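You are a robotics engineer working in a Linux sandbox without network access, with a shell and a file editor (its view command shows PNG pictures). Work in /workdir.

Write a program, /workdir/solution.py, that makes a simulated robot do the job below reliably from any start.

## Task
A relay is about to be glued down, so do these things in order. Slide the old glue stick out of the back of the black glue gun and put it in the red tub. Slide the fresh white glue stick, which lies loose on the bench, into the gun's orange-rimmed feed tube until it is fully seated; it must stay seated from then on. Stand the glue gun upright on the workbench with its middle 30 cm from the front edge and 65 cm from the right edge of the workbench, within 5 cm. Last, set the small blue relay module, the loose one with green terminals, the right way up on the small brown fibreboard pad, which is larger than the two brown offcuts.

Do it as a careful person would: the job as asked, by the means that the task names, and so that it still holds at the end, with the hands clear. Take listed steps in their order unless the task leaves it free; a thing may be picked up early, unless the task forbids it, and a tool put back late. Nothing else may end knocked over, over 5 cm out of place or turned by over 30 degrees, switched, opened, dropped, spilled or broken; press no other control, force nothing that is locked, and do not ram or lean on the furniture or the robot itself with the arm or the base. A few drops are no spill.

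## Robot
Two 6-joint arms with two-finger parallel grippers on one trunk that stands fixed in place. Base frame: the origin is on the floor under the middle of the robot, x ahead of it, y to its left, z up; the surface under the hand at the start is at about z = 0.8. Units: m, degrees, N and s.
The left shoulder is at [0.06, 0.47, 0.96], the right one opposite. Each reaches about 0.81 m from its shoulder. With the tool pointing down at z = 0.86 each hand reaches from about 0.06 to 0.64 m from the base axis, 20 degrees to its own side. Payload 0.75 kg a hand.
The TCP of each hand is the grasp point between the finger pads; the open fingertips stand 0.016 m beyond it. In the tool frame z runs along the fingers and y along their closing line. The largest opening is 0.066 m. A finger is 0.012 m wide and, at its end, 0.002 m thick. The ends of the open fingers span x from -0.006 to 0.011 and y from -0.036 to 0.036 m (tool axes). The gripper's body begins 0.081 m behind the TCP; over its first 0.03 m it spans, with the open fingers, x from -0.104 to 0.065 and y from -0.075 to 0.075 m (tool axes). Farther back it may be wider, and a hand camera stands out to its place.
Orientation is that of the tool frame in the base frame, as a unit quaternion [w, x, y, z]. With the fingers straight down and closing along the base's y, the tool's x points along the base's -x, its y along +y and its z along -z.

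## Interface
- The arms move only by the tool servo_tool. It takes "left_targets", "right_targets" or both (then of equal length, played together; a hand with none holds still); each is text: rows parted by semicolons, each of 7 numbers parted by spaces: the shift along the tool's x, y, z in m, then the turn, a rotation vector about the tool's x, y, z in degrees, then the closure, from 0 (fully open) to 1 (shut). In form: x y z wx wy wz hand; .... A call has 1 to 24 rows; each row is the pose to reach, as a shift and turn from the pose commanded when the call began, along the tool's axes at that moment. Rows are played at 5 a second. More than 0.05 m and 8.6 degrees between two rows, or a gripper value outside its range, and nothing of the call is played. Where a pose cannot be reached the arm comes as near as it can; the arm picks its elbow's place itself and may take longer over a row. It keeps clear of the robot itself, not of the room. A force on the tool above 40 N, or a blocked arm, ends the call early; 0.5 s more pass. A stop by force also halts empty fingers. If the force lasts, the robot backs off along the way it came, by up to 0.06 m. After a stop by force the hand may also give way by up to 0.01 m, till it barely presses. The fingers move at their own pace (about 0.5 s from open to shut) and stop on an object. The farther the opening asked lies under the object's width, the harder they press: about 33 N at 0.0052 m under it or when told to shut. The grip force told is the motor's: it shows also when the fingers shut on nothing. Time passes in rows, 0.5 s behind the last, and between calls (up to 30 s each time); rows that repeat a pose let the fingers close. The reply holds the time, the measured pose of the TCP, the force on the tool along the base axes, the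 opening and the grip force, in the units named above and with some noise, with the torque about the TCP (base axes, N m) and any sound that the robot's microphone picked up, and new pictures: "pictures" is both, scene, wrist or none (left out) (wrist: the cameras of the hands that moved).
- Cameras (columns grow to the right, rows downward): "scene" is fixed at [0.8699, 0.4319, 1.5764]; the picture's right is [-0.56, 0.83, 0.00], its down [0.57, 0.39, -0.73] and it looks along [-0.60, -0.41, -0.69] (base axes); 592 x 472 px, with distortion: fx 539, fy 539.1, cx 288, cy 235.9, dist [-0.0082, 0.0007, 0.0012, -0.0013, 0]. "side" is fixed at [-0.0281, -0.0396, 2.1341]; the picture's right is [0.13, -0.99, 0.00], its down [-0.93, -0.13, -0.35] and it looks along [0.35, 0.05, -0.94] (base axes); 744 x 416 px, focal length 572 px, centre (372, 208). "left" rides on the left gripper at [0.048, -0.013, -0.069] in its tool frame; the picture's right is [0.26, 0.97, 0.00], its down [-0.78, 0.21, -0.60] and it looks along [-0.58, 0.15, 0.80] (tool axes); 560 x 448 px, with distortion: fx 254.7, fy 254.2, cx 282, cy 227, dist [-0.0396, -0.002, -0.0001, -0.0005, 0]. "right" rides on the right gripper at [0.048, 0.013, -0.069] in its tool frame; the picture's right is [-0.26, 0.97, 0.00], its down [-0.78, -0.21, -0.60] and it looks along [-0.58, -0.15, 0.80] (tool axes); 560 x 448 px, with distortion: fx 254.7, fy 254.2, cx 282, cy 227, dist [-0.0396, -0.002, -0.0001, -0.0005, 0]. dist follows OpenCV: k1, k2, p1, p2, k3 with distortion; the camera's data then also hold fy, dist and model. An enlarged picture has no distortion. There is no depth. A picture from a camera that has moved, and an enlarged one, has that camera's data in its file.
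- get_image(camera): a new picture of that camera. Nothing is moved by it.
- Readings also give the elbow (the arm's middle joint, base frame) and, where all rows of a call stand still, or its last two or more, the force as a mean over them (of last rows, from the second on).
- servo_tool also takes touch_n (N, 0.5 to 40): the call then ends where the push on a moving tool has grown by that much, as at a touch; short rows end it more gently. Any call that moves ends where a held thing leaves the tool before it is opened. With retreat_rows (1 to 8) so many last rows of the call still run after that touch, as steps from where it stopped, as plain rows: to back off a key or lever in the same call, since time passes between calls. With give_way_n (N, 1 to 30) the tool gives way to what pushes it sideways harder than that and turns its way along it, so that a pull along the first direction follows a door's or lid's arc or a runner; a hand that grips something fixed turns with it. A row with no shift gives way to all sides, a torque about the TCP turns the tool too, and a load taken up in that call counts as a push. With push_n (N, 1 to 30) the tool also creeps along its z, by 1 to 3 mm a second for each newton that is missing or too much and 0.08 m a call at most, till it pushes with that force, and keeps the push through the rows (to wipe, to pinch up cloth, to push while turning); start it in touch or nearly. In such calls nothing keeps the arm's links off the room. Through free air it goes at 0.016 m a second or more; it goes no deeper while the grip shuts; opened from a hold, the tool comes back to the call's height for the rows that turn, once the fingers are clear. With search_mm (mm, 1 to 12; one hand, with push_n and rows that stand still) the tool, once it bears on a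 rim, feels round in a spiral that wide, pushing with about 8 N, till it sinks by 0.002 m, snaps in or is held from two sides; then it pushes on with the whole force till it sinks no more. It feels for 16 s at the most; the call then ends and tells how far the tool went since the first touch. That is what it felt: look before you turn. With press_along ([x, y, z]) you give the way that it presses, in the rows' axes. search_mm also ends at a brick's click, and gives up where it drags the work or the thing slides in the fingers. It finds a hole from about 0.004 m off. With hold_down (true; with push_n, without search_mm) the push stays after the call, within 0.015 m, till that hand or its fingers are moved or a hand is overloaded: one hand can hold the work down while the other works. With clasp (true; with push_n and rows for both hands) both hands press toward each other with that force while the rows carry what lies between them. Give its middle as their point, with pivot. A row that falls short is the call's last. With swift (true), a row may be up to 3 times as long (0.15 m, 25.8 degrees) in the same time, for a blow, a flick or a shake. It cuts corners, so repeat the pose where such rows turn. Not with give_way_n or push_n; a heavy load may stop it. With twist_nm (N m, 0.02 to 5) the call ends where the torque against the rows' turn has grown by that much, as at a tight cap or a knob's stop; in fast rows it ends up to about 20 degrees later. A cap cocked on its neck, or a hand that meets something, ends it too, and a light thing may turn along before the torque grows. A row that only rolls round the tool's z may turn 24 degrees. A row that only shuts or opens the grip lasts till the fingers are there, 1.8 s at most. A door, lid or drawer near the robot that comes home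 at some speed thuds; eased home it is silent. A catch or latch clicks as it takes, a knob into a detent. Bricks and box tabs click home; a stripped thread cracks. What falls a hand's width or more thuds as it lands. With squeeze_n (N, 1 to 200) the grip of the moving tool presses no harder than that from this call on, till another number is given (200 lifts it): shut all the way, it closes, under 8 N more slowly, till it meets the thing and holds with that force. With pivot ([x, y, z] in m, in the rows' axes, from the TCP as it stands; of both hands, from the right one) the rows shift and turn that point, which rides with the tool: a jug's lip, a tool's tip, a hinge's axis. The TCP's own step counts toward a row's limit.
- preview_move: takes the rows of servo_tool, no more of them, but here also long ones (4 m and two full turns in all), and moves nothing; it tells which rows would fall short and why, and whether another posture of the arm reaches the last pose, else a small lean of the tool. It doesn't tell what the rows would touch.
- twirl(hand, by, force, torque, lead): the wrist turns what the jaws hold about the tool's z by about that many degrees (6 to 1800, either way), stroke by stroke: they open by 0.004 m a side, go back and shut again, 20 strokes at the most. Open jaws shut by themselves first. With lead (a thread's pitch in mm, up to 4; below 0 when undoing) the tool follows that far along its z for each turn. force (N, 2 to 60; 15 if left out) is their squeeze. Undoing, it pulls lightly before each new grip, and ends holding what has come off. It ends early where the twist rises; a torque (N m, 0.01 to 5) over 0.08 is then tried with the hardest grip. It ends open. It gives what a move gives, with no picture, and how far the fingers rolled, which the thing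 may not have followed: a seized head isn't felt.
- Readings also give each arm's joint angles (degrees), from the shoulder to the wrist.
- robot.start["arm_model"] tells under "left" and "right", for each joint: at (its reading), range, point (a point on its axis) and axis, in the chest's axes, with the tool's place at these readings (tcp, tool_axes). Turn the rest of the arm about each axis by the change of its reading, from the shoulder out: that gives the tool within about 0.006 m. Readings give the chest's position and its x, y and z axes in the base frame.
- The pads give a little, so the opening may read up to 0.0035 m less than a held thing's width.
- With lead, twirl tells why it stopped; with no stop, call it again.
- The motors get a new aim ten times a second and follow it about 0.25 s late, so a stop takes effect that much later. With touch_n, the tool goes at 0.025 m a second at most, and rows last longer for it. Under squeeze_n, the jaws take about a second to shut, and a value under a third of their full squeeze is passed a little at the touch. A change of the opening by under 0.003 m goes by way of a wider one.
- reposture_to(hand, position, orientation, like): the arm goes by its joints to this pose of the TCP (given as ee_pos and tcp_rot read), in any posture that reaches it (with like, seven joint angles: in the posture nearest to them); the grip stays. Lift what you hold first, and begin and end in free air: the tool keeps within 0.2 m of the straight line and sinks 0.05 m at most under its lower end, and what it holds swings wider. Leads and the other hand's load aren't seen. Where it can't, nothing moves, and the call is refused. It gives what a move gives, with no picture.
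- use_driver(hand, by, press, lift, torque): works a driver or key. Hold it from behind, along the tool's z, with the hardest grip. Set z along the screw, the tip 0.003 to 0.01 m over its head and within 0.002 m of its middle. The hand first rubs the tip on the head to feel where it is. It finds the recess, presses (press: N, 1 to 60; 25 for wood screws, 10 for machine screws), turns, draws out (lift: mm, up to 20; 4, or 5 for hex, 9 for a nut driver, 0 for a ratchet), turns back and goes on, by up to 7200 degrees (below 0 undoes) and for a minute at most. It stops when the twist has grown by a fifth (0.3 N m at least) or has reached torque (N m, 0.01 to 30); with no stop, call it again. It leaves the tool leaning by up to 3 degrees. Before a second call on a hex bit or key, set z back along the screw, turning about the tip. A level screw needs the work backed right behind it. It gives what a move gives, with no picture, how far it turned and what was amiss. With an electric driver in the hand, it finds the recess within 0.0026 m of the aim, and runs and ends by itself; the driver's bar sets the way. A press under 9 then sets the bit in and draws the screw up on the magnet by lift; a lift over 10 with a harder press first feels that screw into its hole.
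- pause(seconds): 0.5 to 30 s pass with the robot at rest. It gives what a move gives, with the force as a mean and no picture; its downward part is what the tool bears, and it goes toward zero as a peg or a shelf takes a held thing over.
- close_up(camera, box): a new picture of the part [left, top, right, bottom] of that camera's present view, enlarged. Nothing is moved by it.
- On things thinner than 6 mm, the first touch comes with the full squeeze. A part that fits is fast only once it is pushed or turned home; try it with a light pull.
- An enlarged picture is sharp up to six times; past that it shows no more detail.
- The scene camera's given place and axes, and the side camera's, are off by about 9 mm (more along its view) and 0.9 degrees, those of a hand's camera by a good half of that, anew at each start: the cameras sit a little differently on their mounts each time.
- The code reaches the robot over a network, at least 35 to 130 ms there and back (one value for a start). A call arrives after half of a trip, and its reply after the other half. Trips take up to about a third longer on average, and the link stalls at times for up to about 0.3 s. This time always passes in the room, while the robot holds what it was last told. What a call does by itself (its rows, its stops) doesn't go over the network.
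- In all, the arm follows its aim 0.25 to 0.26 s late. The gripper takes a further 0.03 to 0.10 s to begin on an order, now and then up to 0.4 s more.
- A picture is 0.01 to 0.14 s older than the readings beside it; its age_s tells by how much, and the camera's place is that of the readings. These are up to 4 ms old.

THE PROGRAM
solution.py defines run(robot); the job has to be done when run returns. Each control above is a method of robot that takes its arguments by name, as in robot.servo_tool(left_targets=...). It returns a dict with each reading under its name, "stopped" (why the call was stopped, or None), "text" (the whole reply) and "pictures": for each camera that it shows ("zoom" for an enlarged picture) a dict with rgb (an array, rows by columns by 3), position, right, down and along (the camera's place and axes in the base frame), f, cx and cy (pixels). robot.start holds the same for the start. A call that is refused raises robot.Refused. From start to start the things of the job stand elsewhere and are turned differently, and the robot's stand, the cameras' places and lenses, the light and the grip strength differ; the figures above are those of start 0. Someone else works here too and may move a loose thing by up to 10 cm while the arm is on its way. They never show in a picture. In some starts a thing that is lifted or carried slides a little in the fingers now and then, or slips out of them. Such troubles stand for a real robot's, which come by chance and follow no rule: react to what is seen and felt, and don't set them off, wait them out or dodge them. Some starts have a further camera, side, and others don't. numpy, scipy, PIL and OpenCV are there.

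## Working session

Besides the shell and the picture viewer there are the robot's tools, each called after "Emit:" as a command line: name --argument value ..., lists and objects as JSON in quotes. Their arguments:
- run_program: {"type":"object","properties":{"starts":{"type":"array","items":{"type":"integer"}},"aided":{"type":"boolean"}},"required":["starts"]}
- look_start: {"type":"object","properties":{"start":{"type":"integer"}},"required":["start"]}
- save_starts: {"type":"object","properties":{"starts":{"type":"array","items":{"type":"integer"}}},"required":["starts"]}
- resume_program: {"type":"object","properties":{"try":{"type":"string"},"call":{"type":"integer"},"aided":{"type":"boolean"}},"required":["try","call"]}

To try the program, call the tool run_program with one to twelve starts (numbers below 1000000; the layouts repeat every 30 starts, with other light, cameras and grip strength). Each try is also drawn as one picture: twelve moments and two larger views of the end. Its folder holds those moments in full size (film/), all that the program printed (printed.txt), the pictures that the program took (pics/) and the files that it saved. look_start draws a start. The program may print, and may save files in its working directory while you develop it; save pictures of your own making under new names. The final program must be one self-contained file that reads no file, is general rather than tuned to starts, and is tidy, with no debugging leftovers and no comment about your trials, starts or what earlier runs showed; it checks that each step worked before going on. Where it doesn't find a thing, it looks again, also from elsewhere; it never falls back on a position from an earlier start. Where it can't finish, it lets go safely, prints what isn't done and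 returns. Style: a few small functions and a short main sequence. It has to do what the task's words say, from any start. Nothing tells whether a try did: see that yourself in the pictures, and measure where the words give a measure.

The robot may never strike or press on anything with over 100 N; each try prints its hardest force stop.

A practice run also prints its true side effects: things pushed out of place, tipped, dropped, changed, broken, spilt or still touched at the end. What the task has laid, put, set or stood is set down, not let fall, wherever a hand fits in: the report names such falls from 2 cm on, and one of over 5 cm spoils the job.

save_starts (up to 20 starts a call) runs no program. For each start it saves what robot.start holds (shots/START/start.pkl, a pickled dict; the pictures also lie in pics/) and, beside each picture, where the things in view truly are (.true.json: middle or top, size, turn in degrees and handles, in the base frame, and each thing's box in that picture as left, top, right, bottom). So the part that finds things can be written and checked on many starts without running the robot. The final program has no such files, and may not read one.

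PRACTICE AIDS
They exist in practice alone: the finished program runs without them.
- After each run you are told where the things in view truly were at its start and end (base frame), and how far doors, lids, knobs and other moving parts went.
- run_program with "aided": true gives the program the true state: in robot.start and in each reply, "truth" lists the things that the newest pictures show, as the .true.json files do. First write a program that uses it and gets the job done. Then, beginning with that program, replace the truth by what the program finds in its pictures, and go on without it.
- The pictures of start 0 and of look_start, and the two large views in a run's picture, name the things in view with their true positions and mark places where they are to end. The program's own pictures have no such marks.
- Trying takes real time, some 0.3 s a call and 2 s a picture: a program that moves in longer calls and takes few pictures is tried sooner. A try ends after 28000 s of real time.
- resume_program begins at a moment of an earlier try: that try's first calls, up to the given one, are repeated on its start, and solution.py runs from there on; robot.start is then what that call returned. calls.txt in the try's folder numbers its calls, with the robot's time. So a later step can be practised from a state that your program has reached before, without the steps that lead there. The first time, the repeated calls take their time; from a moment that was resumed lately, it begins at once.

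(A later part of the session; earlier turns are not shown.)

```bash
cd /workdir && cat mk.sh && wc -l src/*.py && cat src/a_head.py src/b_arm.py
```

```text
# mk.sh [peek|nopeek] [experiment]
cat src/*.py $2 dev/spy.py > solution.py
[ "$1" = nopeek ] && sed -i 's/^PEEK = True/PEEK = False/' solution.py
python -m py_compile solution.py
  121 src/a_head.py
  242 src/b_arm.py
  156 src/c_things.py
   51 src/d_sight.py
  505 src/e_job.py
 1075 total
"""Swap the glue gun's stick, stand the gun at its place and set the relay on the pad.

Poses are 4x4 matrices in the base frame; lengths are metres and angles degrees.
"""
import itertools
from collections import namedtuple

import cv2
import numpy as np
from numpy.linalg import inv, norm
from scipy import ndimage
from scipy.optimize import least_squares
from scipy.spatial import cKDTree
from scipy.spatial.transform import Rotation

BENCH = 0.8
OVERHEAD = 0.97


class Trouble(Exception):
    """A step did not work."""


# ---------------------------------------------------------------- geometry

def unit(v):
    return v / norm(v, axis=-1, keepdims=True)


def xyz(x, y, z):
    return np.stack(np.broadcast_arrays(x, y, z), -1).astype(float)


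def shift(x=0, y=0, z=0):
    step = xyz(x, y, z)
    poses = np.zeros(step.shape[:-1] + (4, 4)) + np.eye(4)
    poses[..., :3, 3] = step
    return poses


def spin(x=0, y=0, z=0):
    turn = xyz(x, y, z)
    poses = shift(0 * turn[..., 0])
    poses[..., :3, :3] = Rotation.from_rotvec(turn.reshape(-1, 3), degrees=True).as_matrix().reshape(*turn.shape, 3)
    return poses


def every(*choices):
    """All the products of one pose from each choice."""
    poses = np.eye(4)
    for choice in choices:
        poses = poses.reshape(-1, 1, 4, 4) @ choice
    return poses.reshape(-1, 4, 4)


def place(pose):
    return pose[..., :3, 3]


def angles(pose):
    return Rotation.from_matrix(pose[..., :3, :3]).as_rotvec(degrees=True)


def posed(pose, points):
    return points @ pose[..., :3, :3].swapaxes(-1, -2) + (place(pose) if pose.ndim == 2 else place(pose)[..., None, :])


def bearing(v):
    return np.degrees(np.arctan2(v[..., 1], v[..., 0]))


def between(start, end, share):
    """The pose at that share of the straight way from start to end."""
    return shift(*(share * place(end - start)).T) @ start @ spin(*(share * angles(inv(start) @ end)).T)


def ramp(value, low, high):
    return np.clip((value - low) / (high - low), 0, 1)


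class View:
    """A white-balanced picture, with the poses of its camera and of the fingers before it."""

    def __init__(self, picture, hand, mount, white, opening):
        self.hand, self.camera, self.opening = hand, hand @ mount, opening
        self.rgb = np.float32(np.minimum(picture["rgb"] / white, 255 / np.max(white)))
        self.focal = np.array([picture["f"], picture.get("fy", picture["f"])])
        self.centre = np.array([picture["cx"], picture["cy"]])
        self.dist, self.layers = picture.get("dist", [0, 0]), {}

    def stretch(self, flat):
        square = np.sum(flat ** 2, -1, keepdims=True)
        return 1 + self.dist[0] * square + self.dist[1] * square ** 2

    def pixels(self, points):
        local = posed(inv(self.camera), points)
        flat = np.clip(local[..., :2] / np.maximum(local[..., 2:], 1e-3), -1.5, 1.5)
        return flat * self.stretch(flat) * self.focal + self.centre

    def rays(self, pixels):
        flat = bent = (pixels - self.centre) / self.focal
        for _ in range(6):
            flat = bent / self.stretch(flat)
        return unit(xyz(*flat.T, 1))

    def sees(self, points):
        """Which points are in the picture and not behind the fingers."""
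        eye = posed(inv(self.hand), place(self.camera))
        ray = posed(inv(self.hand), points) - eye
        near, far = (eye + ray * (x - eye[0]) / np.minimum(ray[..., :1], -1e-6) for x in (0.014, -0.008))
        free = (near[..., 2] > 0.019) | (np.maximum(abs(near[..., 1]), abs(far[..., 1])) < self.opening / 2 - 0.003)
        return free & np.all(abs(2 * self.pixels(points) / self.rgb.shape[1::-1] - 1) < 0.99, -1)

    def sample(self, points, tint=None):
        """The colours at these points, or how well they match a tint."""
        if tint not in self.layers:
            smooth = cv2.GaussianBlur(self.rgb, None, 0.7)
            self.layers[tint] = np.float32(tint(*cv2.split(cv2.cvtColor(smooth, cv2.COLOR_RGB2HSV)))) if tint else smooth
        return cv2.remap(self.layers[tint], np.float32(self.pixels(points)), None, cv2.INTER_LINEAR)


# ---------------------------------------------------------------- arms

UPPER_ARM, FOREARM, HAND, ELBOW_CRANK, FULL_OPENING = 0.30585, 0.3, 0.2, 11.23, 0.066
JOINTS = [0, 1, 3, 4, 5, 6]
FINGERTIPS = np.array([[0.008, -0.0338, 0.0158], [0.008, 0.0338, 0.0158]])
# How far each joint trails its order: degrees, and degrees per metre of the hand's leverage on it.
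FRICTION, LEVER_FRICTION = np.array([0.13, 0.4, 0.42, 0.15, 0.15, 0.1]), np.array([0, 1.45, 0, 0, 0, 0])
SAG = np.array([0, 2.8, 1.0, 2.4, 1.0, 0])


def hand_points(opening):
    """Points on the fingers, the gripper's body and its camera housing, in the tool frame."""
    fingers = [(x * (1 + 1.2 * back), side * (opening / 2 + 0.002 + 0.035 * back), 0.016 - 0.07 * back)
               for back in (0, 0.2, 0.45, 0.7, 1) for x in (-0.006, 0.011) for side in (-1, 1)]
    body = itertools.product((-0.03, 0.02, 0.065), np.linspace(-0.075, 0.075, 5), (-0.081, -0.115))
    housing = itertools.product((-0.104, -0.07), (-0.022, 0.022), (-0.081, -0.115))
    return np.array([*fingers, *body, *housing])


def camera_pose(picture):
    axes = np.column_stack([picture["right"], picture["down"], picture["along"]])
    return shift(*picture["position"]) @ spin(*angles(axes))


class Arm:
    """One arm with its hand camera, moved by way of its joint angles."""

    def __init__(self, robot, side):
        self.robot, self.side, self.sign = robot, side, 1 if side == "left" else -1
        model, self.picture = robot.start["arm_model"][side], robot.start["pictures"][side]
        self.shoulder = np.add(robot.start["chest position"], model["point"][1]).round(3)
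        self.limits = np.array(model["range"])[JOINTS].T
        self.order = np.array(model["at"])[JOINTS]
        self.offsets, self.white, self.closure = np.zeros(6), 255.0, 0.0
        self.other = self.load = self.held = None
        self.read(robot.start)
        self.told_mount = self.mount = inv(self.pose) @ camera_pose(self.picture)

    def links(self, q):
        """The frames behind the waist, shoulder, elbow, forearm twist, wrist bend and at the TCP."""
        waist, shoulder, elbow, twist, bend, roll = np.transpose(q)
        return list(itertools.accumulate([
            shift(*self.shoulder) @ spin(z=-self.sign * waist), spin(y=shoulder + ELBOW_CRANK),
            shift(z=UPPER_ARM) @ spin(y=elbow - ELBOW_CRANK), spin(z=-self.sign * twist),
            shift(z=FOREARM) @ spin(y=bend), shift(z=HAND) @ spin(z=-self.sign * roll)], np.matmul))

    def forward(self, q):
        return self.links(q)[-1]

    def inverse(self, pose):
        span = place(pose @ shift(z=-HAND)) - self.shoulder
        yaw, length = bearing(span), norm(span, axis=-1)
        rise = np.degrees(np.arcsin(span[..., 2] / length))
        lift, drop = (np.degrees(np.arccos(np.clip((a * a + length ** 2 - b * b) / (2 * a * length), -1, 1)))
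                      for a, b in [(UPPER_ARM, FOREARM), (FOREARM, UPPER_ARM)])
        wrist = spin(y=rise - drop - 90) @ spin(z=-yaw) @ pose
        twist, roll = bearing(wrist[..., 2]), bearing(wrist[..., 2, :2] * [-1, 1])
        bend = np.degrees(np.arccos(np.clip(wrist[..., 2, 2], -1, 1)))
        return np.stack([-self.sign * yaw, 90 - rise - lift - ELBOW_CRANK, lift + drop + ELBOW_CRANK,
                         -self.sign * twist, bend, -self.sign * roll], -1)

    def strain(self, poses):
        """Zero in an easy posture; it grows toward a joint limit, a straight elbow or a straight wrist."""
        q = self.inverse(poses)
        room = np.minimum(q - np.maximum(self.limits[0] + 10, [-90, -90, 40, -110, 15, -180]), self.limits[1] - 10 - q)
        return np.where(room.min(-1) > 0, np.sum(2 * ramp(room, 30, 0) ** 2, -1), np.inf)

    def hull(self):
        """Points on the hand and on its load, in the tool frame."""
        return np.vstack([hand_points(self.width), *(posed(self.held, self.load.points[::5]) if self.load else [])])

    def body(self, q):
        """Points on the forearm, the hand and its load at these joint angles."""
        _, _, elbow, _, wrist, hand = self.links(q)
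        line = xyz(0, 0, np.linspace(0, FOREARM, 9))
        return np.concatenate([posed(elbow, line), posed(wrist, line[:3]), posed(hand, self.hull())], -2)

    def levers(self, q):
        links = self.links(q)
        return np.stack([np.cross(link[..., :3, axis], place(links[-1] - link))[..., 2]
                         for link, axis in zip(links, (2, 1, 1, 2, 1, 2))], -1) * [1, 1, 1, -self.sign, 1, 1]

    def resting(self, q):
        """The order that holds the arm at these joint angles."""
        return q - self.offsets + SAG * self.levers(q)

    def friction(self, q):
        return FRICTION + LEVER_FRICTION * abs(self.levers(q))

    def read(self, reply):
        self.width = reply[self.side + "_width"]
        told = self.forward(np.array(reply[self.side + "_joint angles"])[JOINTS])
        told[:3, 3] = reply[self.side + "_ee_pos"]
        self.q = self.inverse(told) + self.offsets
        self.pose = self.forward(self.q)

    def joints_of(self, picture):
        return self.inverse(camera_pose(picture) @ inv(self.told_mount))

    def view(self, picture):
        return View(picture, self.forward(self.joints_of(picture) + self.offsets), self.mount, self.white, self.width)

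    def sight(self, distance):
        """The pose, in the tool frame, so far along the camera's clear line of sight past the fingers."""
        return shift(*place(self.mount)) @ spin(y=-14) @ shift(z=distance)

    def shoot(self):
        return self.robot.get_image(camera=self.side)["pictures"][self.side]

    def zoom(self, point, span):
        """An enlarged view of so many metres round a point."""
        whole = View(self.picture, self.pose, self.mount, self.white, self.width)
        size = np.array(whole.rgb.shape[1::-1])
        half = size / 2 * np.clip(span / norm(point - place(whole.camera)) * whole.focal[1] / size[1], 0.17, 0.95)
        middle = np.clip(whole.pixels(point), half, size - half)
        box = [int(v) for v in np.r_[middle - half, middle + half]]
        return self.view(self.robot.close_up(camera=self.side, box=box)["pictures"]["zoom"])

    def play(self, orders):
        for first in range(0, len(orders), 24):
            part = np.array(orders[first:first + 24])
            steps = inv(self.forward(self.order)) @ self.forward(part)
            rows = np.c_[place(steps), angles(steps), np.full(len(part), self.closure)]
            text = ";".join(" ".join(f"{v:.6f}" for v in row) for row in rows)
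            reply = self.robot.servo_tool(**{self.side + "_targets": text})
            self.read(reply)
            self.order = self.resting(self.q) if reply["stopped"] else part[-1]
            if reply["stopped"]:
                raise Trouble(f"the {self.side} arm was stopped: {reply['stopped']}")
            if self.load and not self.holding():
                raise Trouble(f"the {self.load.name} is not in the fingers")

    def holding(self):
        return bool(self.load) and abs(self.width / self.load.grip.width - 1) < 0.6

    def anchor(self):
        """Order the present pose outright, so that the pose from which rows count is known exactly."""
        order = self.resting(self.q)
        pose = self.forward(order)
        self.read(self.robot.reposture_to(
            hand=self.side, position=place(pose).tolist(), like=np.insert(order, 2, 0).tolist(),
            orientation=Rotation.from_matrix(pose[:3, :3]).as_quat(scalar_first=True).tolist()))
        self.order = order

    def fingers(self, opening):
        self.closure = max(1 - opening / FULL_OPENING, 0)
        self.play([self.order] * 4)

    def travel(self, pose):
        """Swing to a pose, with the hand and its load raised over everything on the way."""
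        way = np.linspace(self.q, self.inverse(pose), 20)
        way = np.vstack([way[0], way, way[-1]])
        points = self.hull()
        for _ in range(4):
            way[1:-1, 1] -= 100 * np.maximum(OVERHEAD - posed(self.forward(way[1:-1]), points)[..., 2].min(1), 0)
        way = np.vstack([self.order, self.resting(way)])
        poses = self.forward(way)
        steps = inv(poses[:-1]) @ poses[1:]
        rows = np.r_[0, np.cumsum(np.maximum(norm(place(steps), axis=1) / 0.04, norm(angles(steps), axis=1) / 7.5))]
        times = np.r_[np.arange(0.5, rows[-1] - 0.3), rows[-1] + np.array([-0.3, 0, 0])]
        self.play(np.transpose([np.interp(times, rows, joint) for joint in way.T]))

    def glide(self, pose, speed=0.05):
        """Go straight to a pose, each joint led by as much as its friction holds it back."""
        length = max(norm(place(pose - self.pose)), 0.004 * norm(angles(inv(self.pose) @ pose)))
        way = self.inverse(between(self.pose, pose, np.linspace(0, 1, int(5 * length / speed) + 2)[:, None]))
        lead = self.friction(way) * np.clip(np.gradient(way, axis=0) * min(len(way), 4) / 0.1, -1, 1)
        rest = self.resting(way)
        self.play([*(rest + lead), *[rest[-1] + lead[-1]] * 2, rest[-1]])

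    def lower(self, pose):
        """Sink to a little under a pose, or until what the hand holds bears on something."""
        for height in np.arange(-0.003, place(self.pose - pose)[2] - 0.003, 0.008)[::-1]:
            self.glide(shift(z=height) @ pose, 0.02)
            if place(self.pose - pose)[2] > height + 0.003:
                return

    def settle(self, pose, point=np.zeros(3), within=0.001):
        """Nudge the three large joints until a point of the tool frame is where that pose has it."""
        boost = np.zeros(3)
        for _ in range(8):
            here = posed(self.pose, point)
            miss = posed(pose, point) - here
            if norm(miss) < within:
                return
            levers = posed(self.forward(self.q + 0.1 * np.eye(3, 6)), point[None])[:, 0] - here
            wanted, before = 0.1 * np.linalg.solve(levers.T, miss), self.q
            way = np.sign(wanted) * (abs(wanted) * norm(levers, axis=1) > 0.03 * within)
            rest = np.r_[self.resting(self.q)[:3] + wanted, self.order[3:]]
            self.play([rest + np.r_[0.7 * way + boost, 0, 0, 0] * self.friction(self.q)] * 4 + [rest])
            LOG.append((self.side, _, wanted, way, boost.copy(), self.q - before, norm(miss)))
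            boost += 0.25 * way * np.clip(1 - (self.q - before)[:3] / wanted, -1, 1)


def matches(views):
    """Features that two pictures share: both pictures' numbers and both rays in camera axes."""
    sift, found = cv2.SIFT_create(contrastThreshold=0.02, enable_precise_upscale=True), []
    features = [sift.detectAndCompute(np.uint8(255 * view.rgb.mean(2) / view.rgb.max()), None) for view in views]
    rays = [view.rays(np.array([key.pt for key in keys])) for view, (keys, _) in zip(views, features)]
    for i, j in itertools.combinations(range(len(views)), 2):
        pairs = cv2.BFMatcher().knnMatch(features[i][1], features[j][1], 2)
        found += [(i, j, rays[i][a.queryIdx], rays[j][a.trainIdx]) for a, b in pairs if a.distance < 0.7 * b.distance]
    return map(np.array, zip(*[f for f in found if norm(f[2] - f[3]) > 0.02]))


def fingertips(arm, pictures):
    """Rays, in camera axes, to the near corners of the open fingertips, which are dark in every picture."""
    brightest = np.max([picture["rgb"] for picture in pictures], 0).mean(2) / arm.white.mean()
    pixels = np.argwhere(ndimage.median_filter(brightest, 3) < 0.55)[:, ::-1]
    view = arm.view(pictures[0])
    sides = np.sign(pixels[:, 0] - view.pixels(place(view.hand))[0])
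    return view.rays(np.array([min(pixels[sides == side], key=lambda p: 0.7 * side * p[0] + p[1]) for side in (-1, 1)]))


def calibrate(arms, shots):
    """Fit each arm's white point, joint offsets and camera mount so that all the pictures agree."""
    for arm in arms:
        colours = np.concatenate([picture["rgb"][::4, ::4].reshape(-1, 3) for picture in shots[arm]])
        colours = colours[colours.max(1) < 248]
        arm.white = np.median(colours[colours.mean(1) >= np.percentile(colours.mean(1), 70)], axis=0)
    first, second, ray1, ray2 = matches([arm.view(picture) for arm in arms for picture in shots[arm]])
    joints = {arm: np.array([arm.joints_of(picture) for picture in shots[arm]]) for arm in arms}
    tips = np.array([fingertips(arm, shots[arm]) for arm in arms])
    spread = np.array([0.8, 0.3, 0.4, 3, 2, 3, 0.003, 0.003, 0.006, 0.4, 0.4, 0.2])

    def misses(x, tolerance):
        for arm, error in zip(arms, x.reshape(2, 12) * spread):
            arm.offsets, arm.mount = error[:6], arm.told_mount @ shift(*error[6:9]) @ spin(*error[9:])
        cameras = np.concatenate([arm.forward(joints[arm] + arm.offsets) @ arm.mount for arm in arms])
        base = unit(place(cameras[second] - cameras[first]))
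        u, v = (np.einsum("nij,nj->ni", cameras[k, :3, :3], ray) for k, ray in [(first, ray1), (second, ray2)])
        miss = np.sum(base * np.cross(u, v), 1) / norm(np.c_[np.cross(base, u), np.cross(base, v)], axis=1)
        tips_miss = [unit(posed(inv(arm.mount), FINGERTIPS)) for arm in arms] - tips
        return np.r_[miss / np.hypot(miss, tolerance), tips_miss.ravel() / 0.004, x]

    x = np.zeros(24)
    for tolerance in (0.05, 0.015, 0.005, 0.002):
        x = least_squares(misses, x, args=(tolerance,), max_nfev=20).x
    global RES; RES = misses(x, 0.002)
    return np.sum(abs(misses(x, 0.002)[:len(first)]) < 0.7)
```

```bash
cd /workdir && cat src/c_things.py src/d_sight.py
```

```text
# ---------------------------------------------------------------- things

def near_hue(hue, middle, width):
    return ramp(abs((hue - middle + 180) % 360 - 180), width, 0.6 * width)


def red(hue, saturation, value):
    return near_hue(hue, 2, 16) * ramp(saturation, 0.15, 0.3) * ramp(value, 0.12, 0.2)


def orange(hue, saturation, value):
    return near_hue(hue, 16, 14) * ramp(saturation * value, 0.12, 0.3)


def brown(hue, saturation, value):
    return near_hue(hue, 32, 17) * ramp(saturation, 0.2, 0.3) * ramp(saturation, 0.75, 0.65) * ramp(value, 0.2, 0.3)


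def blue(hue, saturation, value):
    return near_hue(hue, 180, 100) * ramp(saturation, 0.15, 0.35) * ramp(saturation * value, 0.06, 0.12)


def ivory(hue, saturation, value):
    plain = ndimage.minimum_filter((saturation < 0.3) & (value > 0.35), 5)
    return near_hue(hue, 45, 60) * ramp(saturation, 0.01, 0.11) * plain


def black(hue, saturation, value):
    return ramp(value, 0.55, 0.25) * ramp(saturation * value, 0.14, 0.07)


def white(hue, saturation, value):
    return ramp(value, 0.62, 0.78) * ramp(saturation, 0.2, 0.1)


def pale(hue, saturation, value):
    return ramp(value, 0.25, 0.35) * ramp(saturation, 0.4, 0.3)


def block(length, width, height):
    ticks = [np.linspace(-size / 2, size / 2, int(size / 0.01) + 2) for size in (length, width, height)]
    return xyz(*np.meshgrid(*ticks)).reshape(-1, 3) + [0, 0, height / 2]


def rod(pose, stations, radii):
    """Points on a round body along the pose's x axis."""
    along = np.union1d(stations, np.arange(stations[0], stations[-1], 0.01))[:, None]
    radius, angle = np.interp(along, stations, radii), np.linspace(0, 2 * np.pi, 16, endpoint=False)
    return posed(pose, xyz(along, radius * np.cos(angle), radius * np.sin(angle)).reshape(-1, 3))


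def grid(middle, cells, step):
    ticks = np.arange(-cells, cells + 1) * step
    return middle + xyz(*np.meshgrid(ticks, ticks), 0)


class Thing:
    """A thing made of convex parts of one tint. Its frame stands on the bench under its middle."""

    def __init__(self, name, tint, parts, grain, grip=None, symmetry=180):
        self.name, self.tint, self.parts, self.grain, self.grip = name, tint, parts, grain, grip
        self.points, self.symmetry, self.pose = np.vstack(parts), symmetry, None
        self.height = self.points[:, 2].max()
        self.radius = norm(self.points[:, :2], axis=1).max()
        self.decoy, self.views = None, []

    def middle(self):
        return posed(self.pose, xyz(0, 0, self.height / 2))

    def distance(self, points):
        return cKDTree(posed(self.pose, self.points)).query(points, distance_upper_bound=0.1)[0]

    def turns(self):
        """The poses that cannot be told from the thing's own."""
        return every(self.pose, spin(z=np.arange(0, 360, self.symmetry)))

    def outline(self, eye, yaw, cells, step):
        """The cells round the thing's middle that it covers when seen from there."""
        mask = np.zeros((2 * cells + 1,) * 2, np.uint8)
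        for part in self.parts:
            rays = posed(shift(z=-self.height / 2) @ spin(z=yaw), part) - eye
            corners = (eye[:2] - rays[:, :2] * eye[2] / np.minimum(rays[:, 2:], -0.01)) / step + cells
            cv2.fillConvexPoly(mask, cv2.convexHull(np.int32(16 * corners)), 1, shift=4)
        return np.float32(mask)

    def match(self, views, near, reach, step, yaws):
        """The score and pose of the best fit of the thing's outline to its tint in the views."""
        cells, slack = int((self.radius + 0.6 * self.height + 0.01) / step), int(reach / step) + 1
        middle = xyz(near[0], near[1], BENCH + self.height / 2)
        floor, rim = grid(middle, cells + slack, step), np.ones((2 * round(1.5 * self.grain / step) + 1,) * 2)
        fit, shown = np.zeros((2, len(yaws), 2 * slack + 1, 2 * slack + 1))
        apart = self.decoy.distance(floor) > 0.008 if self.decoy else True
        for view in views:
            seen = np.float32(view.sees(floor))
            tinted = seen * apart * view.sample(floor, self.tint)
            for k, yaw in enumerate(yaws if seen[cells:-cells, cells:-cells].any() else []):
                inside = self.outline(place(view.camera) - middle, yaw, cells, step)
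                around = cv2.dilate(inside, rim) - inside
                fit[k] += cv2.matchTemplate(tinted, inside / inside.sum() - around / around.sum(), cv2.TM_CCORR)
                shown[k] += cv2.matchTemplate(seen, inside / inside.sum(), cv2.TM_CCORR)
        scores = fit / (shown + 0.1 * len(views))
        k, row, column = np.unravel_index(scores.argmax(), scores.shape)
        return scores.max(), shift(*floor[cells + row, cells + column, :2], BENCH) @ spin(z=yaws[k])

    def spot(self, views, centres, reach):
        """Look for the thing round these centres, first coarsely and then finely: its score and pose."""
        yaws = np.arange(0, self.symmetry, 200 * self.grain / self.radius)
        score, pose = max((self.match(views, near, reach, self.grain, yaws) for near in centres), key=lambda fit: fit[0])
        for share in (0.5, 0.2):
            around = bearing(pose[:, 0]) + share * yaws[1] * np.linspace(-2, 2, 9)
            score, pose = self.match(views, place(pose), 5 * share * self.grain, share * self.grain, around)
        return score, pose


class Grip:
    """The ways to pinch a thing about a pose's x axis, each with a cost for how far it departs from square."""

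    def __init__(self, axis, rolls, leans, depth, width, opening):
        self.width, self.opening = width, opening
        self.poses = every(axis, spin(x=rolls), spin(y=180 - np.array(leans)), spin(z=(0, 180)), shift(-0.0025, 0, -depth))
        self.costs = np.array([(roll / max(rolls)) ** 2 + (lean / 40) ** 2 for roll in rolls for lean in leans for _ in "ab"])


STICK_LENGTH, STICK_RADIUS, SEAT_DEPTH = 0.1, 0.0035, 0.062
TIP = shift(STICK_LENGTH / 2, 0, STICK_RADIUS)  # a stick's leading end
MOUTH = shift(-0.0105, 0, 0.1135) @ spin(y=52)  # x runs into the gun's feed tube
ROUND = np.arange(-180, 180, 15)


def make_gun():
    barrel = rod(MOUTH, [0.002, 0.005, 0.01, 0.025, 0.062, 0.073, 0.092], [0.01, 0.014, 0.016, 0.0173, 0.022, 0.021, 0.013])
    nose = rod(MOUTH, [0.092, 0.122], [0.013, 0.0055])
    handle = rod(MOUTH @ shift(0.043) @ spin(y=89), [0, 0.106], [0.014, 0.014])
    grip = Grip(MOUTH @ shift(0.05), range(-20, 21, 10), (-10, 0, 10, 20), -0.006, 0.039, FULL_OPENING)
    return Thing("glue gun", black, [barrel, nose, handle], 0.005, grip, symmetry=360)


def make_stick(name):
    grip = Grip(TIP @ shift(-0.08), range(-10, 11, 5), range(-40, 51, 10), 0.013, 2 * STICK_RADIUS, 0.024)
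    return Thing(name, ivory, [rod(TIP, [-STICK_LENGTH, 0], [STICK_RADIUS] * 2)], 0.002, grip)


def make_relay():
    grip = Grip(shift(z=0.011), range(-10, 11, 5), range(0, 41, 10), 0.011, 0.015, 0.042)
    return Thing("relay", blue, [block(0.042, 0.03, 0.002), block(0.019, 0.015, 0.017)], 0.0025, grip)


def make_tub():
    solid = block(0.11, 0.09, 0.04)
    return Thing("tub", red, [solid[np.any(abs(solid - (0, 0, 0.04)) > (0.054, 0.044, 0.039), 1)]], 0.005)


def make_pad():
    return Thing("pad", brown, [block(0.08, 0.06, 0.006)], 0.004)


# ---------------------------------------------------------------- sighting along the feed tube

FINE = 0.0002


def sheet(frame, along, across, slope=0.0):
    """Points on the frame's x-y plane; the rows run along x, sheared by slope."""
    x, y = np.meshgrid(along, across)
    return posed(frame, xyz(x, y + slope * x, 0))


def ring_gauge(view, frame):
    """Where the orange rim lies on the frame's x-y plane: x, y and no slope."""
    ticks = np.arange(-0.02, 0.02, FINE)
    rim = ndimage.binary_opening(view.sample(sheet(frame, ticks, ticks), orange) > 0.5, iterations=2)
    labels, count = ndimage.label(ndimage.binary_dilation(rim, iterations=8))
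    for label in sorted(range(1, count + 1), key=lambda label: -np.sum(rim[labels == label])):
        y, x = ticks[np.argwhere(rim & (labels == label))].T
        if 0.017 < np.ptp(y) < 0.022:
            return (x.min() + x.max()) / 2, (y.min() + y.max()) / 2, 0
    raise Trouble("the feed tube's rim is not in sight")


def end_gauge(view, frame, behind, ahead):
    """Where a stick that runs along the frame's x axis ends on its x-y plane: x, y and slope."""
    across, radius = np.arange(-0.024, 0.024, FINE), round(STICK_RADIUS / FINE)

    def edges(along, slope):
        change = ndimage.gaussian_filter(view.sample(sheet(frame, along, across, slope)), (1.5, 2, 0), order=(1, 0, 0))
        strength = ndimage.maximum_filter1d(np.tanh(norm(change, axis=2) / 0.04), 3, axis=0)
        return np.sqrt(strength[2 * radius:] * strength[:-2 * radius])

    slopes = np.arange(-0.3, 0.3, 0.006)
    scores = np.array([edges(np.arange(-behind, 0, 0.001), slope).mean(1) for slope in slopes])
    k, row = np.unravel_index(scores.argmax(), scores.shape)
    along = np.arange(-behind, ahead, 0.0005)
    end = along[np.cumsum(np.minimum(edges(along, slopes[k])[row] / scores.max(), 1) - 0.55).argmax()]
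    say("      gauge", round(scores.max(), 2), np.array([end, across[row + radius], slopes[k] * 0.0573]) * 1000)
    return end, across[row + radius], slopes[k]


def sighted(views, axis, gauge, *limits):
    """A pose corrected by what a gauge reads in views from different sides of its x axis."""
    for _ in range(2):
        turns = spin(x=[bearing(posed(inv(axis), place(view.camera))[1:]) - 90 for view in views])
        read = np.array([gauge(view, axis @ turn, *limits) for view, turn in zip(views, turns)])
        (y, y_slope), (z, z_slope) = np.linalg.lstsq(turns[:, 1:3, 1], read[:, 1:], rcond=None)[0]
        axis = axis @ shift(read[:, 0].mean(), y, z) @ spin(*np.degrees([0, -z_slope, y_slope]))
    return axis
```

```bash
cd /workdir && sed -n 1,330p src/e_job.py
```

```text
# ---------------------------------------------------------------- planning

MIDDLE = np.array([0.42, 0.02, BENCH])  # both hands work well here
CORD = xyz(np.arange(-0.18, -0.07, 0.01), 0, 0.005)  # in the gun's frame
LIFT = 0.03
Way = namedtuple("Way", "cost arm start grasp goal low")


def vantages(arm, axis, slants, distances):
    """Hand poses that look at a pose from all round its x axis and slantwise along it, with their strain."""
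    hands = every(axis, spin(x=ROUND), spin(y=180 - np.array(slants)), spin(z=ROUND[::2]), inv(arm.sight(distances)))
    costs = arm.strain(hands) + 15 * norm(place(hands - axis), axis=1)
    return hands[np.isfinite(costs)], costs[np.isfinite(costs)]


class Scene:
    """The arms, what lies where, and the easiest ways among it."""

    def __init__(self, robot):
        self.arms = left, right = Arm(robot, "left"), Arm(robot, "right")
        left.other, right.other = right, left
        self.gun, self.relay, self.tub, self.pad = make_gun(), make_relay(), make_tub(), make_pad()
        self.old, self.fresh = make_stick("old stick"), make_stick("fresh stick")
        self.old.decoy, self.fresh.decoy = self.fresh, self.tub
        self.things = [self.gun, self.tub, self.fresh, self.relay, self.pad]
        self.goal = self.clutter = self.top = None

    def gap(self, points, *ignored):
        """How near each set of points comes to anything on the bench but the ignored things."""
        rest = [posed(thing.pose, thing.points) for thing in self.things if thing not in ignored]
        return cKDTree(np.vstack([self.clutter, *rest])).query(points, distance_upper_bound=0.06)[0].min(-1)

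    def effort(self, arm, hands, opening, *ignored):
        """The strain of hand poses and of getting there, with a charge for coming near anything."""
        cost = arm.strain(hands) + (arm.strain(shift(z=0.05) @ hands) + arm.strain(hands @ shift(z=-0.1))) / 2
        points = posed(hands[np.isfinite(cost)], hand_points(opening))
        room = np.minimum(self.gap(points, *ignored), points[:, 20:, 2].min(1) - BENCH)
        cost[np.isfinite(cost)] += np.where(room > 0.008, 3 * ramp(room, 0.025, 0.008), np.inf)
        return cost

    def table(self, arm, thing, starts, goals, base):
        """The cost of taking a thing up and putting it down, by grasp, start and goal."""
        grip = thing.grip
        up = self.effort(arm, starts @ grip.poses[:, None], grip.opening, thing) + grip.costs[:, None]
        return up[..., None] + self.effort(arm, goals @ grip.poses[:, None], grip.opening, thing, base)[:, None]

    def plan(self, thing, starts, goals, costs=0.0, base=None):
        """The easiest way for a thing from a start to a goal, low over the bench where that is free."""
        ways = []
        for arm in self.arms:
            table = self.table(arm, thing, starts, goals, base) + costs
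            best = np.unravel_index(np.argsort(table, None)[:200], table.shape)
            grasp, start, goal = thing.grip.poses[best[0]], starts[best[1]], goals[best[2]]
            path = shift(z=LIFT) @ [between(start @ grasp, goal @ grasp, share) for share in np.linspace(0, 1, 12)]
            extra = self.effort(arm, path, thing.grip.width, thing, base).mean(0)
            low = (extra < 6) & (self.gap(posed(path @ inv(grasp), thing.points[::5]), thing, base).min(0) > 0.007)
            ways += map(Way, table[best] + np.where(low, extra, 6), itertools.repeat(arm), start, grasp, goal, low)
        return min(ways, key=lambda way: way.cost)

    def easiest(self, arm, goals, costs=0.0):
        """The goal to which the arm can best bring its load."""
        costs = costs + self.effort(arm, goals @ inv(arm.held), arm.load.grip.opening, arm.load)
        if not np.isfinite(costs.min()):
            raise Trouble(f"there is no place in reach for the {arm.load.name}")
        return goals[costs.argmin()]

    def footprint(self, poses):
        """Points on the bench under the gun and its cord at these poses."""
        return posed(poses, np.vstack([self.gun.points[::8] * (1, 1, 0), CORD]))

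    def stick_in_way(self, poses):
        return self.fresh.distance(self.footprint(poses)).min(-1) < 0.05

    def work_places(self):
        """Poses for the gun, away from its final place, where both hands can get at it, with their costs."""
        places = self.top[(norm(self.top - MIDDLE, axis=1) < 0.12) & (norm(self.top - self.goal, axis=1) > 0.075)]
        poses = every(shift(*places.T), spin(z=(165, 180)))
        room = self.gap(self.footprint(poses), self.gun, self.fresh)
        costs = (norm(place(poses) - MIDDLE, axis=1) / 0.06) ** 2 + 5 * ramp(room, 0.04, 0.015) + self.stick_in_way(poses)
        return poses, np.where(room > 0.015, costs, np.inf)

    def free_places(self, thing):
        """Poses for a thing on bare bench, clear of the gun's cord and near both hands, with their costs."""
        poses = every(shift(*self.top[norm(self.top - MIDDLE, axis=1) < 0.3][::3].T), spin(z=ROUND[::2]))
        points = posed(poses, thing.points[::5])
        room = np.minimum(self.gap(points, thing), cKDTree(posed(self.gun.pose, CORD)).query(points)[0].min(1) - 0.03)
        room = np.minimum(room, points[..., 0].min(1) - self.top[:, 0].min())
        costs = (norm(place(poses) - MIDDLE + (0.08, 0, 0), axis=1) / 0.15) ** 2 + 6 * ramp(room, 0.06, 0.01)
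        best = np.argsort(np.where(room > 0.02, costs, np.inf))[:150]
        return poses[best], costs[best]

    def stopovers(self, thing, goals, base=None):
        """Free places for a thing, with their costs and those of going on from there to a goal."""
        places, costs = self.free_places(thing)
        return places, costs + np.min([self.table(arm, thing, places, goals, base) for arm in self.arms], (0, 1, 3))

    def tub_places(self):
        turns = spin(z=[way + skew for way in (0, 180) for skew in (-32, 32)])
        return every(self.tub.pose @ shift(z=0.019), turns, spin(y=13), spin(x=ROUND), shift(0.003, 0, -STICK_RADIUS))

    def seats(self, depth=SEAT_DEPTH, rolls=ROUND):
        return every(self.gun.pose @ MOUTH @ shift(depth), spin(x=rolls), inv(TIP))

    def watch_places(self, arm):
        """Two poses from which this arm sees the feed tube's mouth from different sides, past the other arm."""
        mouth, other = self.gun.pose @ MOUTH, cKDTree(arm.other.body(arm.other.q))
        hands, costs = vantages(arm, mouth, (20, 30, 40), (0.22, 0.28))
        eyes, q = place(hands @ arm.mount), arm.inverse(hands)
        screen = cKDTree(posed(arm.other.pose, hand_points(arm.other.width)))
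        costs += 10 * ramp(screen.query(np.linspace(posed(mouth, xyz(-0.03, 0, 0)), eyes, 16)[4:])[0].min(0), 0.05, 0.02)
        costs += 10 * ramp(arm.body(q)[..., 2].min(1), OVERHEAD, OVERHEAD - 0.1)

        def crowding(start, end):
            way = np.linspace(start, end, 5)
            room = other.query(arm.body(way.reshape(-1, 6)), distance_upper_bound=0.1)[0].min(1)
            return 20 * ramp(room.reshape(way.shape[:-1]).min(0), 0.09, 0.02) ** 2

        costs += crowding(q, q)
        best = np.argsort(costs)[:240:4]
        sides = unit(posed(inv(mouth), eyes[best])[:, 1:])
        pairs = costs[best] + (costs[best] + crowding(arm.q, q[best]) + norm(q[best] - arm.q, axis=1) / 500)[:, None]
        pairs += 8 * (sides @ sides.T) ** 4 + crowding(q[best], q[best, None]) + norm(q[best] - q[best, None], axis=2) / 200
        say("watch cost", pairs.min().round(1), "cos", (sides @ sides.T).flat[pairs.argmin()].round(2))
        return hands[best[list(np.unravel_index(pairs.argmin(), pairs.shape))]]


# ---------------------------------------------------------------- looking

# Hand places for looking over the bench: x, y (to the arm's own side), z, yaw (outward), lean.
SURVEY = [(0.27, 0.1, 1.1, -10, 0), (0.33, 0.12, 1.02, -100, 0), (0.47, 0.15, 1.04, -70, 20),
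          (0.48, 0.06, 1.03, -25, 35), (0.35, 0.2, 0.99, 25, 25), (0.43, 0.22, 1.1, 5, 3), (0.27, 0.46, 1.12, 0, 0)]
TILES = list(itertools.product((0.3, 0.48, 0.66), np.arange(-0.45, 0.5, 0.18)))
SURE = 0.3


def visit(arm, x, y, z, yaw, lean):
    pose = shift(x, arm.sign * y, z) @ spin(z=arm.sign * yaw) @ spin(y=180 - lean)
    if norm(place(arm.pose - pose)) > 0.05:
        arm.travel(pose)
    return arm


def park(*arms):
    for arm in arms:
        visit(arm, *SURVEY[-1]).anchor()


def tour(arms):
    park(*arms)
    return {arm: [visit(arm, *stop).shoot() for stop in SURVEY] for arm in arms}


def bareness(views, points):
    """The share of the views in which these points show the bench's own white."""
    seen = np.array([view.sees(points) for view in views])
    return np.sum(seen * [view.sample(points, white) for view in views], 0) / (seen.sum(0) + 0.1)


def bench_corner(views):
    """The pose of the bench's front right corner, from the steepest rises to the bench's white."""
    def rise(frame, along, across):
        steps = ndimage.gaussian_filter1d(bareness(views, sheet(frame, along, across)).mean(0), 1.5, order=1)
        return steps.max(), frame @ shift(along[steps.argmax()])

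    ahead, beside = np.arange(0.05, 0.45, 0.004), np.arange(-0.5, 0.5, 0.02)
    front = max((rise(shift(z=BENCH) @ spin(z=yaw), ahead, beside) for yaw in range(-15, 16)), key=lambda fit: fit[0])[1]
    return rise(front @ spin(z=90), np.arange(-0.95, -0.45, 0.004), np.arange(-0.35, -0.01, 0.01))[1] @ spin(z=-90)


def nearer(scene, thing):
    return min(scene.arms, key=lambda arm: norm(arm.shoulder - place(thing.pose)))


def look(arm, point, slants=(35, 45, 55, 65, 80)):
    park(arm.other)
    hands, costs = vantages(arm, shift(*point) @ spin(y=90), slants, (0.3, 0.4, 0.55))
    high = posed(hands, arm.hull())[..., 2].min(1) > OVERHEAD - 0.01
    costs += 4 * hands[:, 2, 2] + norm(arm.inverse(hands) - arm.q, axis=1) / 200
    if high.any():
        arm.travel(hands[high][costs[high].argmin()])
    return arm.view(arm.shoot())


def find(scene, thing):
    """Look for a thing where it was last seen, then from the other side, then all over the bench."""
    for arm in (nearer(scene, thing), nearer(scene, thing).other, None):
        if arm:
            thing.views = [look(arm, thing.middle())]
            score, pose = thing.spot(thing.views, [thing.middle()], 0.13)
        else:
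            thing.views = [eye.view(picture) for eye, shots in tour(scene.arms).items() for picture in shots]
            score, pose = thing.spot(thing.views, TILES, 0.1)
        if score > SURE:
            thing.pose = pose
            note("find", thing, score)
            return
        say("not found", thing.name, score)
    raise Trouble(f"the {thing.name} is not in sight")


def confirm(arm, thing, hand):
    """Take a close look at a thing with the hand turned so: is it still there? Its pose is refined."""
    arm.travel(shift(*thing.middle() - place(hand @ arm.sight(0.2))) @ hand)
    before, view = thing.pose, arm.view(arm.shoot())
    score, pose = thing.spot([view], [place(before)], 0.02)
    if score < SURE / 2 or norm(place(pose - before)) > 0.015:
        say("not confirmed", thing.name, score, place(pose - before) * 1000)
        return False
    thing.pose = thing.spot([view, *thing.views], [place(pose)], 0.005)[1] if thing.height > 0.05 else pose
    thing.pose = min(thing.turns(), key=lambda turn: norm(turn - before))
    note("confirm", thing, score)
    return norm(angles(inv(before) @ thing.pose)) < 15


def watch_tube(scene, arm):
    """Enlarged views of the feed tube from two sides; the gun's place is corrected by its rim."""
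    mouth, views = scene.gun.pose @ MOUTH, []
    for hand in scene.watch_places(arm):
        arm.travel(hand)
        views.append(arm.zoom(posed(mouth, xyz(-0.028, 0, 0)), 0.11))
    DUMP.append((views, mouth, arm.other.pose @ arm.other.held @ TIP if arm.other.load else None))
    scene.gun.pose = shift(*place(sighted(views, mouth, ring_gauge) - mouth)) @ scene.gun.pose
    note("rim", scene.gun, 0)
    return views


def stick_depth(scene):
    """How deep a stick is in the feed tube; zero if there is none."""
    find(scene, scene.gun)
    park(nearer(scene, scene.gun).other)
    views = watch_tube(scene, nearer(scene, scene.gun))
    outward = scene.gun.pose @ MOUTH @ spin(z=180)
    rear = inv(outward) @ sighted(views, outward @ shift(STICK_LENGTH - SEAT_DEPTH), end_gauge, 0.028, 0.04)
    foot = rear @ shift(-place(rear)[0])
    say("rear", place(rear) * 1000, angles(rear), "foot", place(foot) * 1000)
    return STICK_LENGTH - place(rear)[0] if norm(place(foot)) < 0.003 and norm(angles(rear)) < 8 else 0


# ---------------------------------------------------------------- handling

def seize(thing, way, holder=None):
    """Close the fingers on a thing that lies loose or sticks in a holder."""
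    arm, seen = way.arm, holder or thing
    if not np.isfinite(way.cost):
        raise Trouble(f"the {thing.name} is out of reach")
    park(arm.other)
    start = inv(seen.pose) @ way.start
    if not confirm(arm, seen, way.start @ way.grasp):
        raise Trouble(f"the {seen.name} is no longer where it was")
    hand = seen.pose @ start @ way.grasp
    before = hand @ shift(z=-0.02 - thing.grip.width / 2)
    arm.fingers(thing.grip.opening)
    arm.glide(before)
    arm.settle(before, within=thing.grain)
    if seen.height < 0.01:
        arm.glide(shift(z=-0.005) @ hand, 0.025)
    else:
        arm.glide(hand, 0.025)
        arm.settle(hand, within=thing.grain / 2)
    peek(place(arm.pose))
    arm.load, arm.held = thing, inv(arm.pose) @ hand @ inv(way.grasp)
    arm.fingers(0)
    say("closed", thing.name, arm.side, round(way.cost, 1), way.low, arm.width, place(inv(hand) @ arm.pose) * 1000)
    return arm


def release(arm):
    """Ease off, open the fingers a little at a time and draw the hand back."""
    opening, arm.load = arm.load.grip.opening if arm.load else arm.width, None
    arm.play(np.linspace(arm.order, arm.resting(arm.q), 4))
    arm.fingers(min(arm.width + 0.008, opening))
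    arm.fingers(opening)
    arm.glide(arm.pose @ shift(z=-0.06))
    arm.fingers(FULL_OPENING)


def put(arm, goal, low=False):
    end = goal @ inv(arm.held)
    over = shift(z=LIFT if low else 0.045) @ end
    if low:
        arm.glide(over, 0.07)
    else:
        arm.travel(over)
    arm.settle(over, within=0.004)
    arm.lower(end)
    arm.load.pose = goal
    say("down", arm.width, place(arm.pose - end) * 1000)
    peek(place(arm.pose), 0.2)
    release(arm)


def lift(thing, way):
    arm = seize(thing, way)
    arm.glide(shift(z=LIFT) @ arm.pose, 0.03)
    return arm


def move(thing, way):
    put(lift(thing, way), way.goal, way.low)


def way_for(scene, thing, goals, base=None):
    """The way for a loose thing to a goal; if no one arm can well do that, it is first moved part of the way."""
    find(scene, thing)
    way = scene.plan(thing, thing.turns(), goals, 0, base)
    if way.cost > 10:
        first = scene.plan(thing, thing.turns(), *scene.stopovers(thing, goals, base))
        say("direct", way.cost, "stopover", first.cost)
        if first.cost + 9 < way.cost:
            move(thing, first)
            find(scene, thing)
            return scene.plan(thing, thing.turns(), goals, 0, base)
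    return way


def thread(scene, arm, roll):
    """Line the held stick up with the feed tube by the other hand's camera and put its tip in."""
    def hand(depth):
        return scene.seats(depth, roll)[0] @ inv(arm.held)

    arm.travel(hand(-0.03))
    for _ in range(5):
        arm.glide(hand(-0.022), 0.02)
        views, tip = watch_tube(scene, arm.other), arm.pose @ arm.held @ TIP
        error = inv(tip) @ sighted(views, tip, end_gauge, 0.045, 0.012)
        arm.held = arm.held @ TIP @ error @ inv(TIP)
        say("tip fix", place(error) * 1000, angles(error))
        if norm(place(error)) < 0.004:
            arm.glide(hand(-0.007), 0.015)
            for depth in (-0.005, -0.003, -0.001, 0.001):
```

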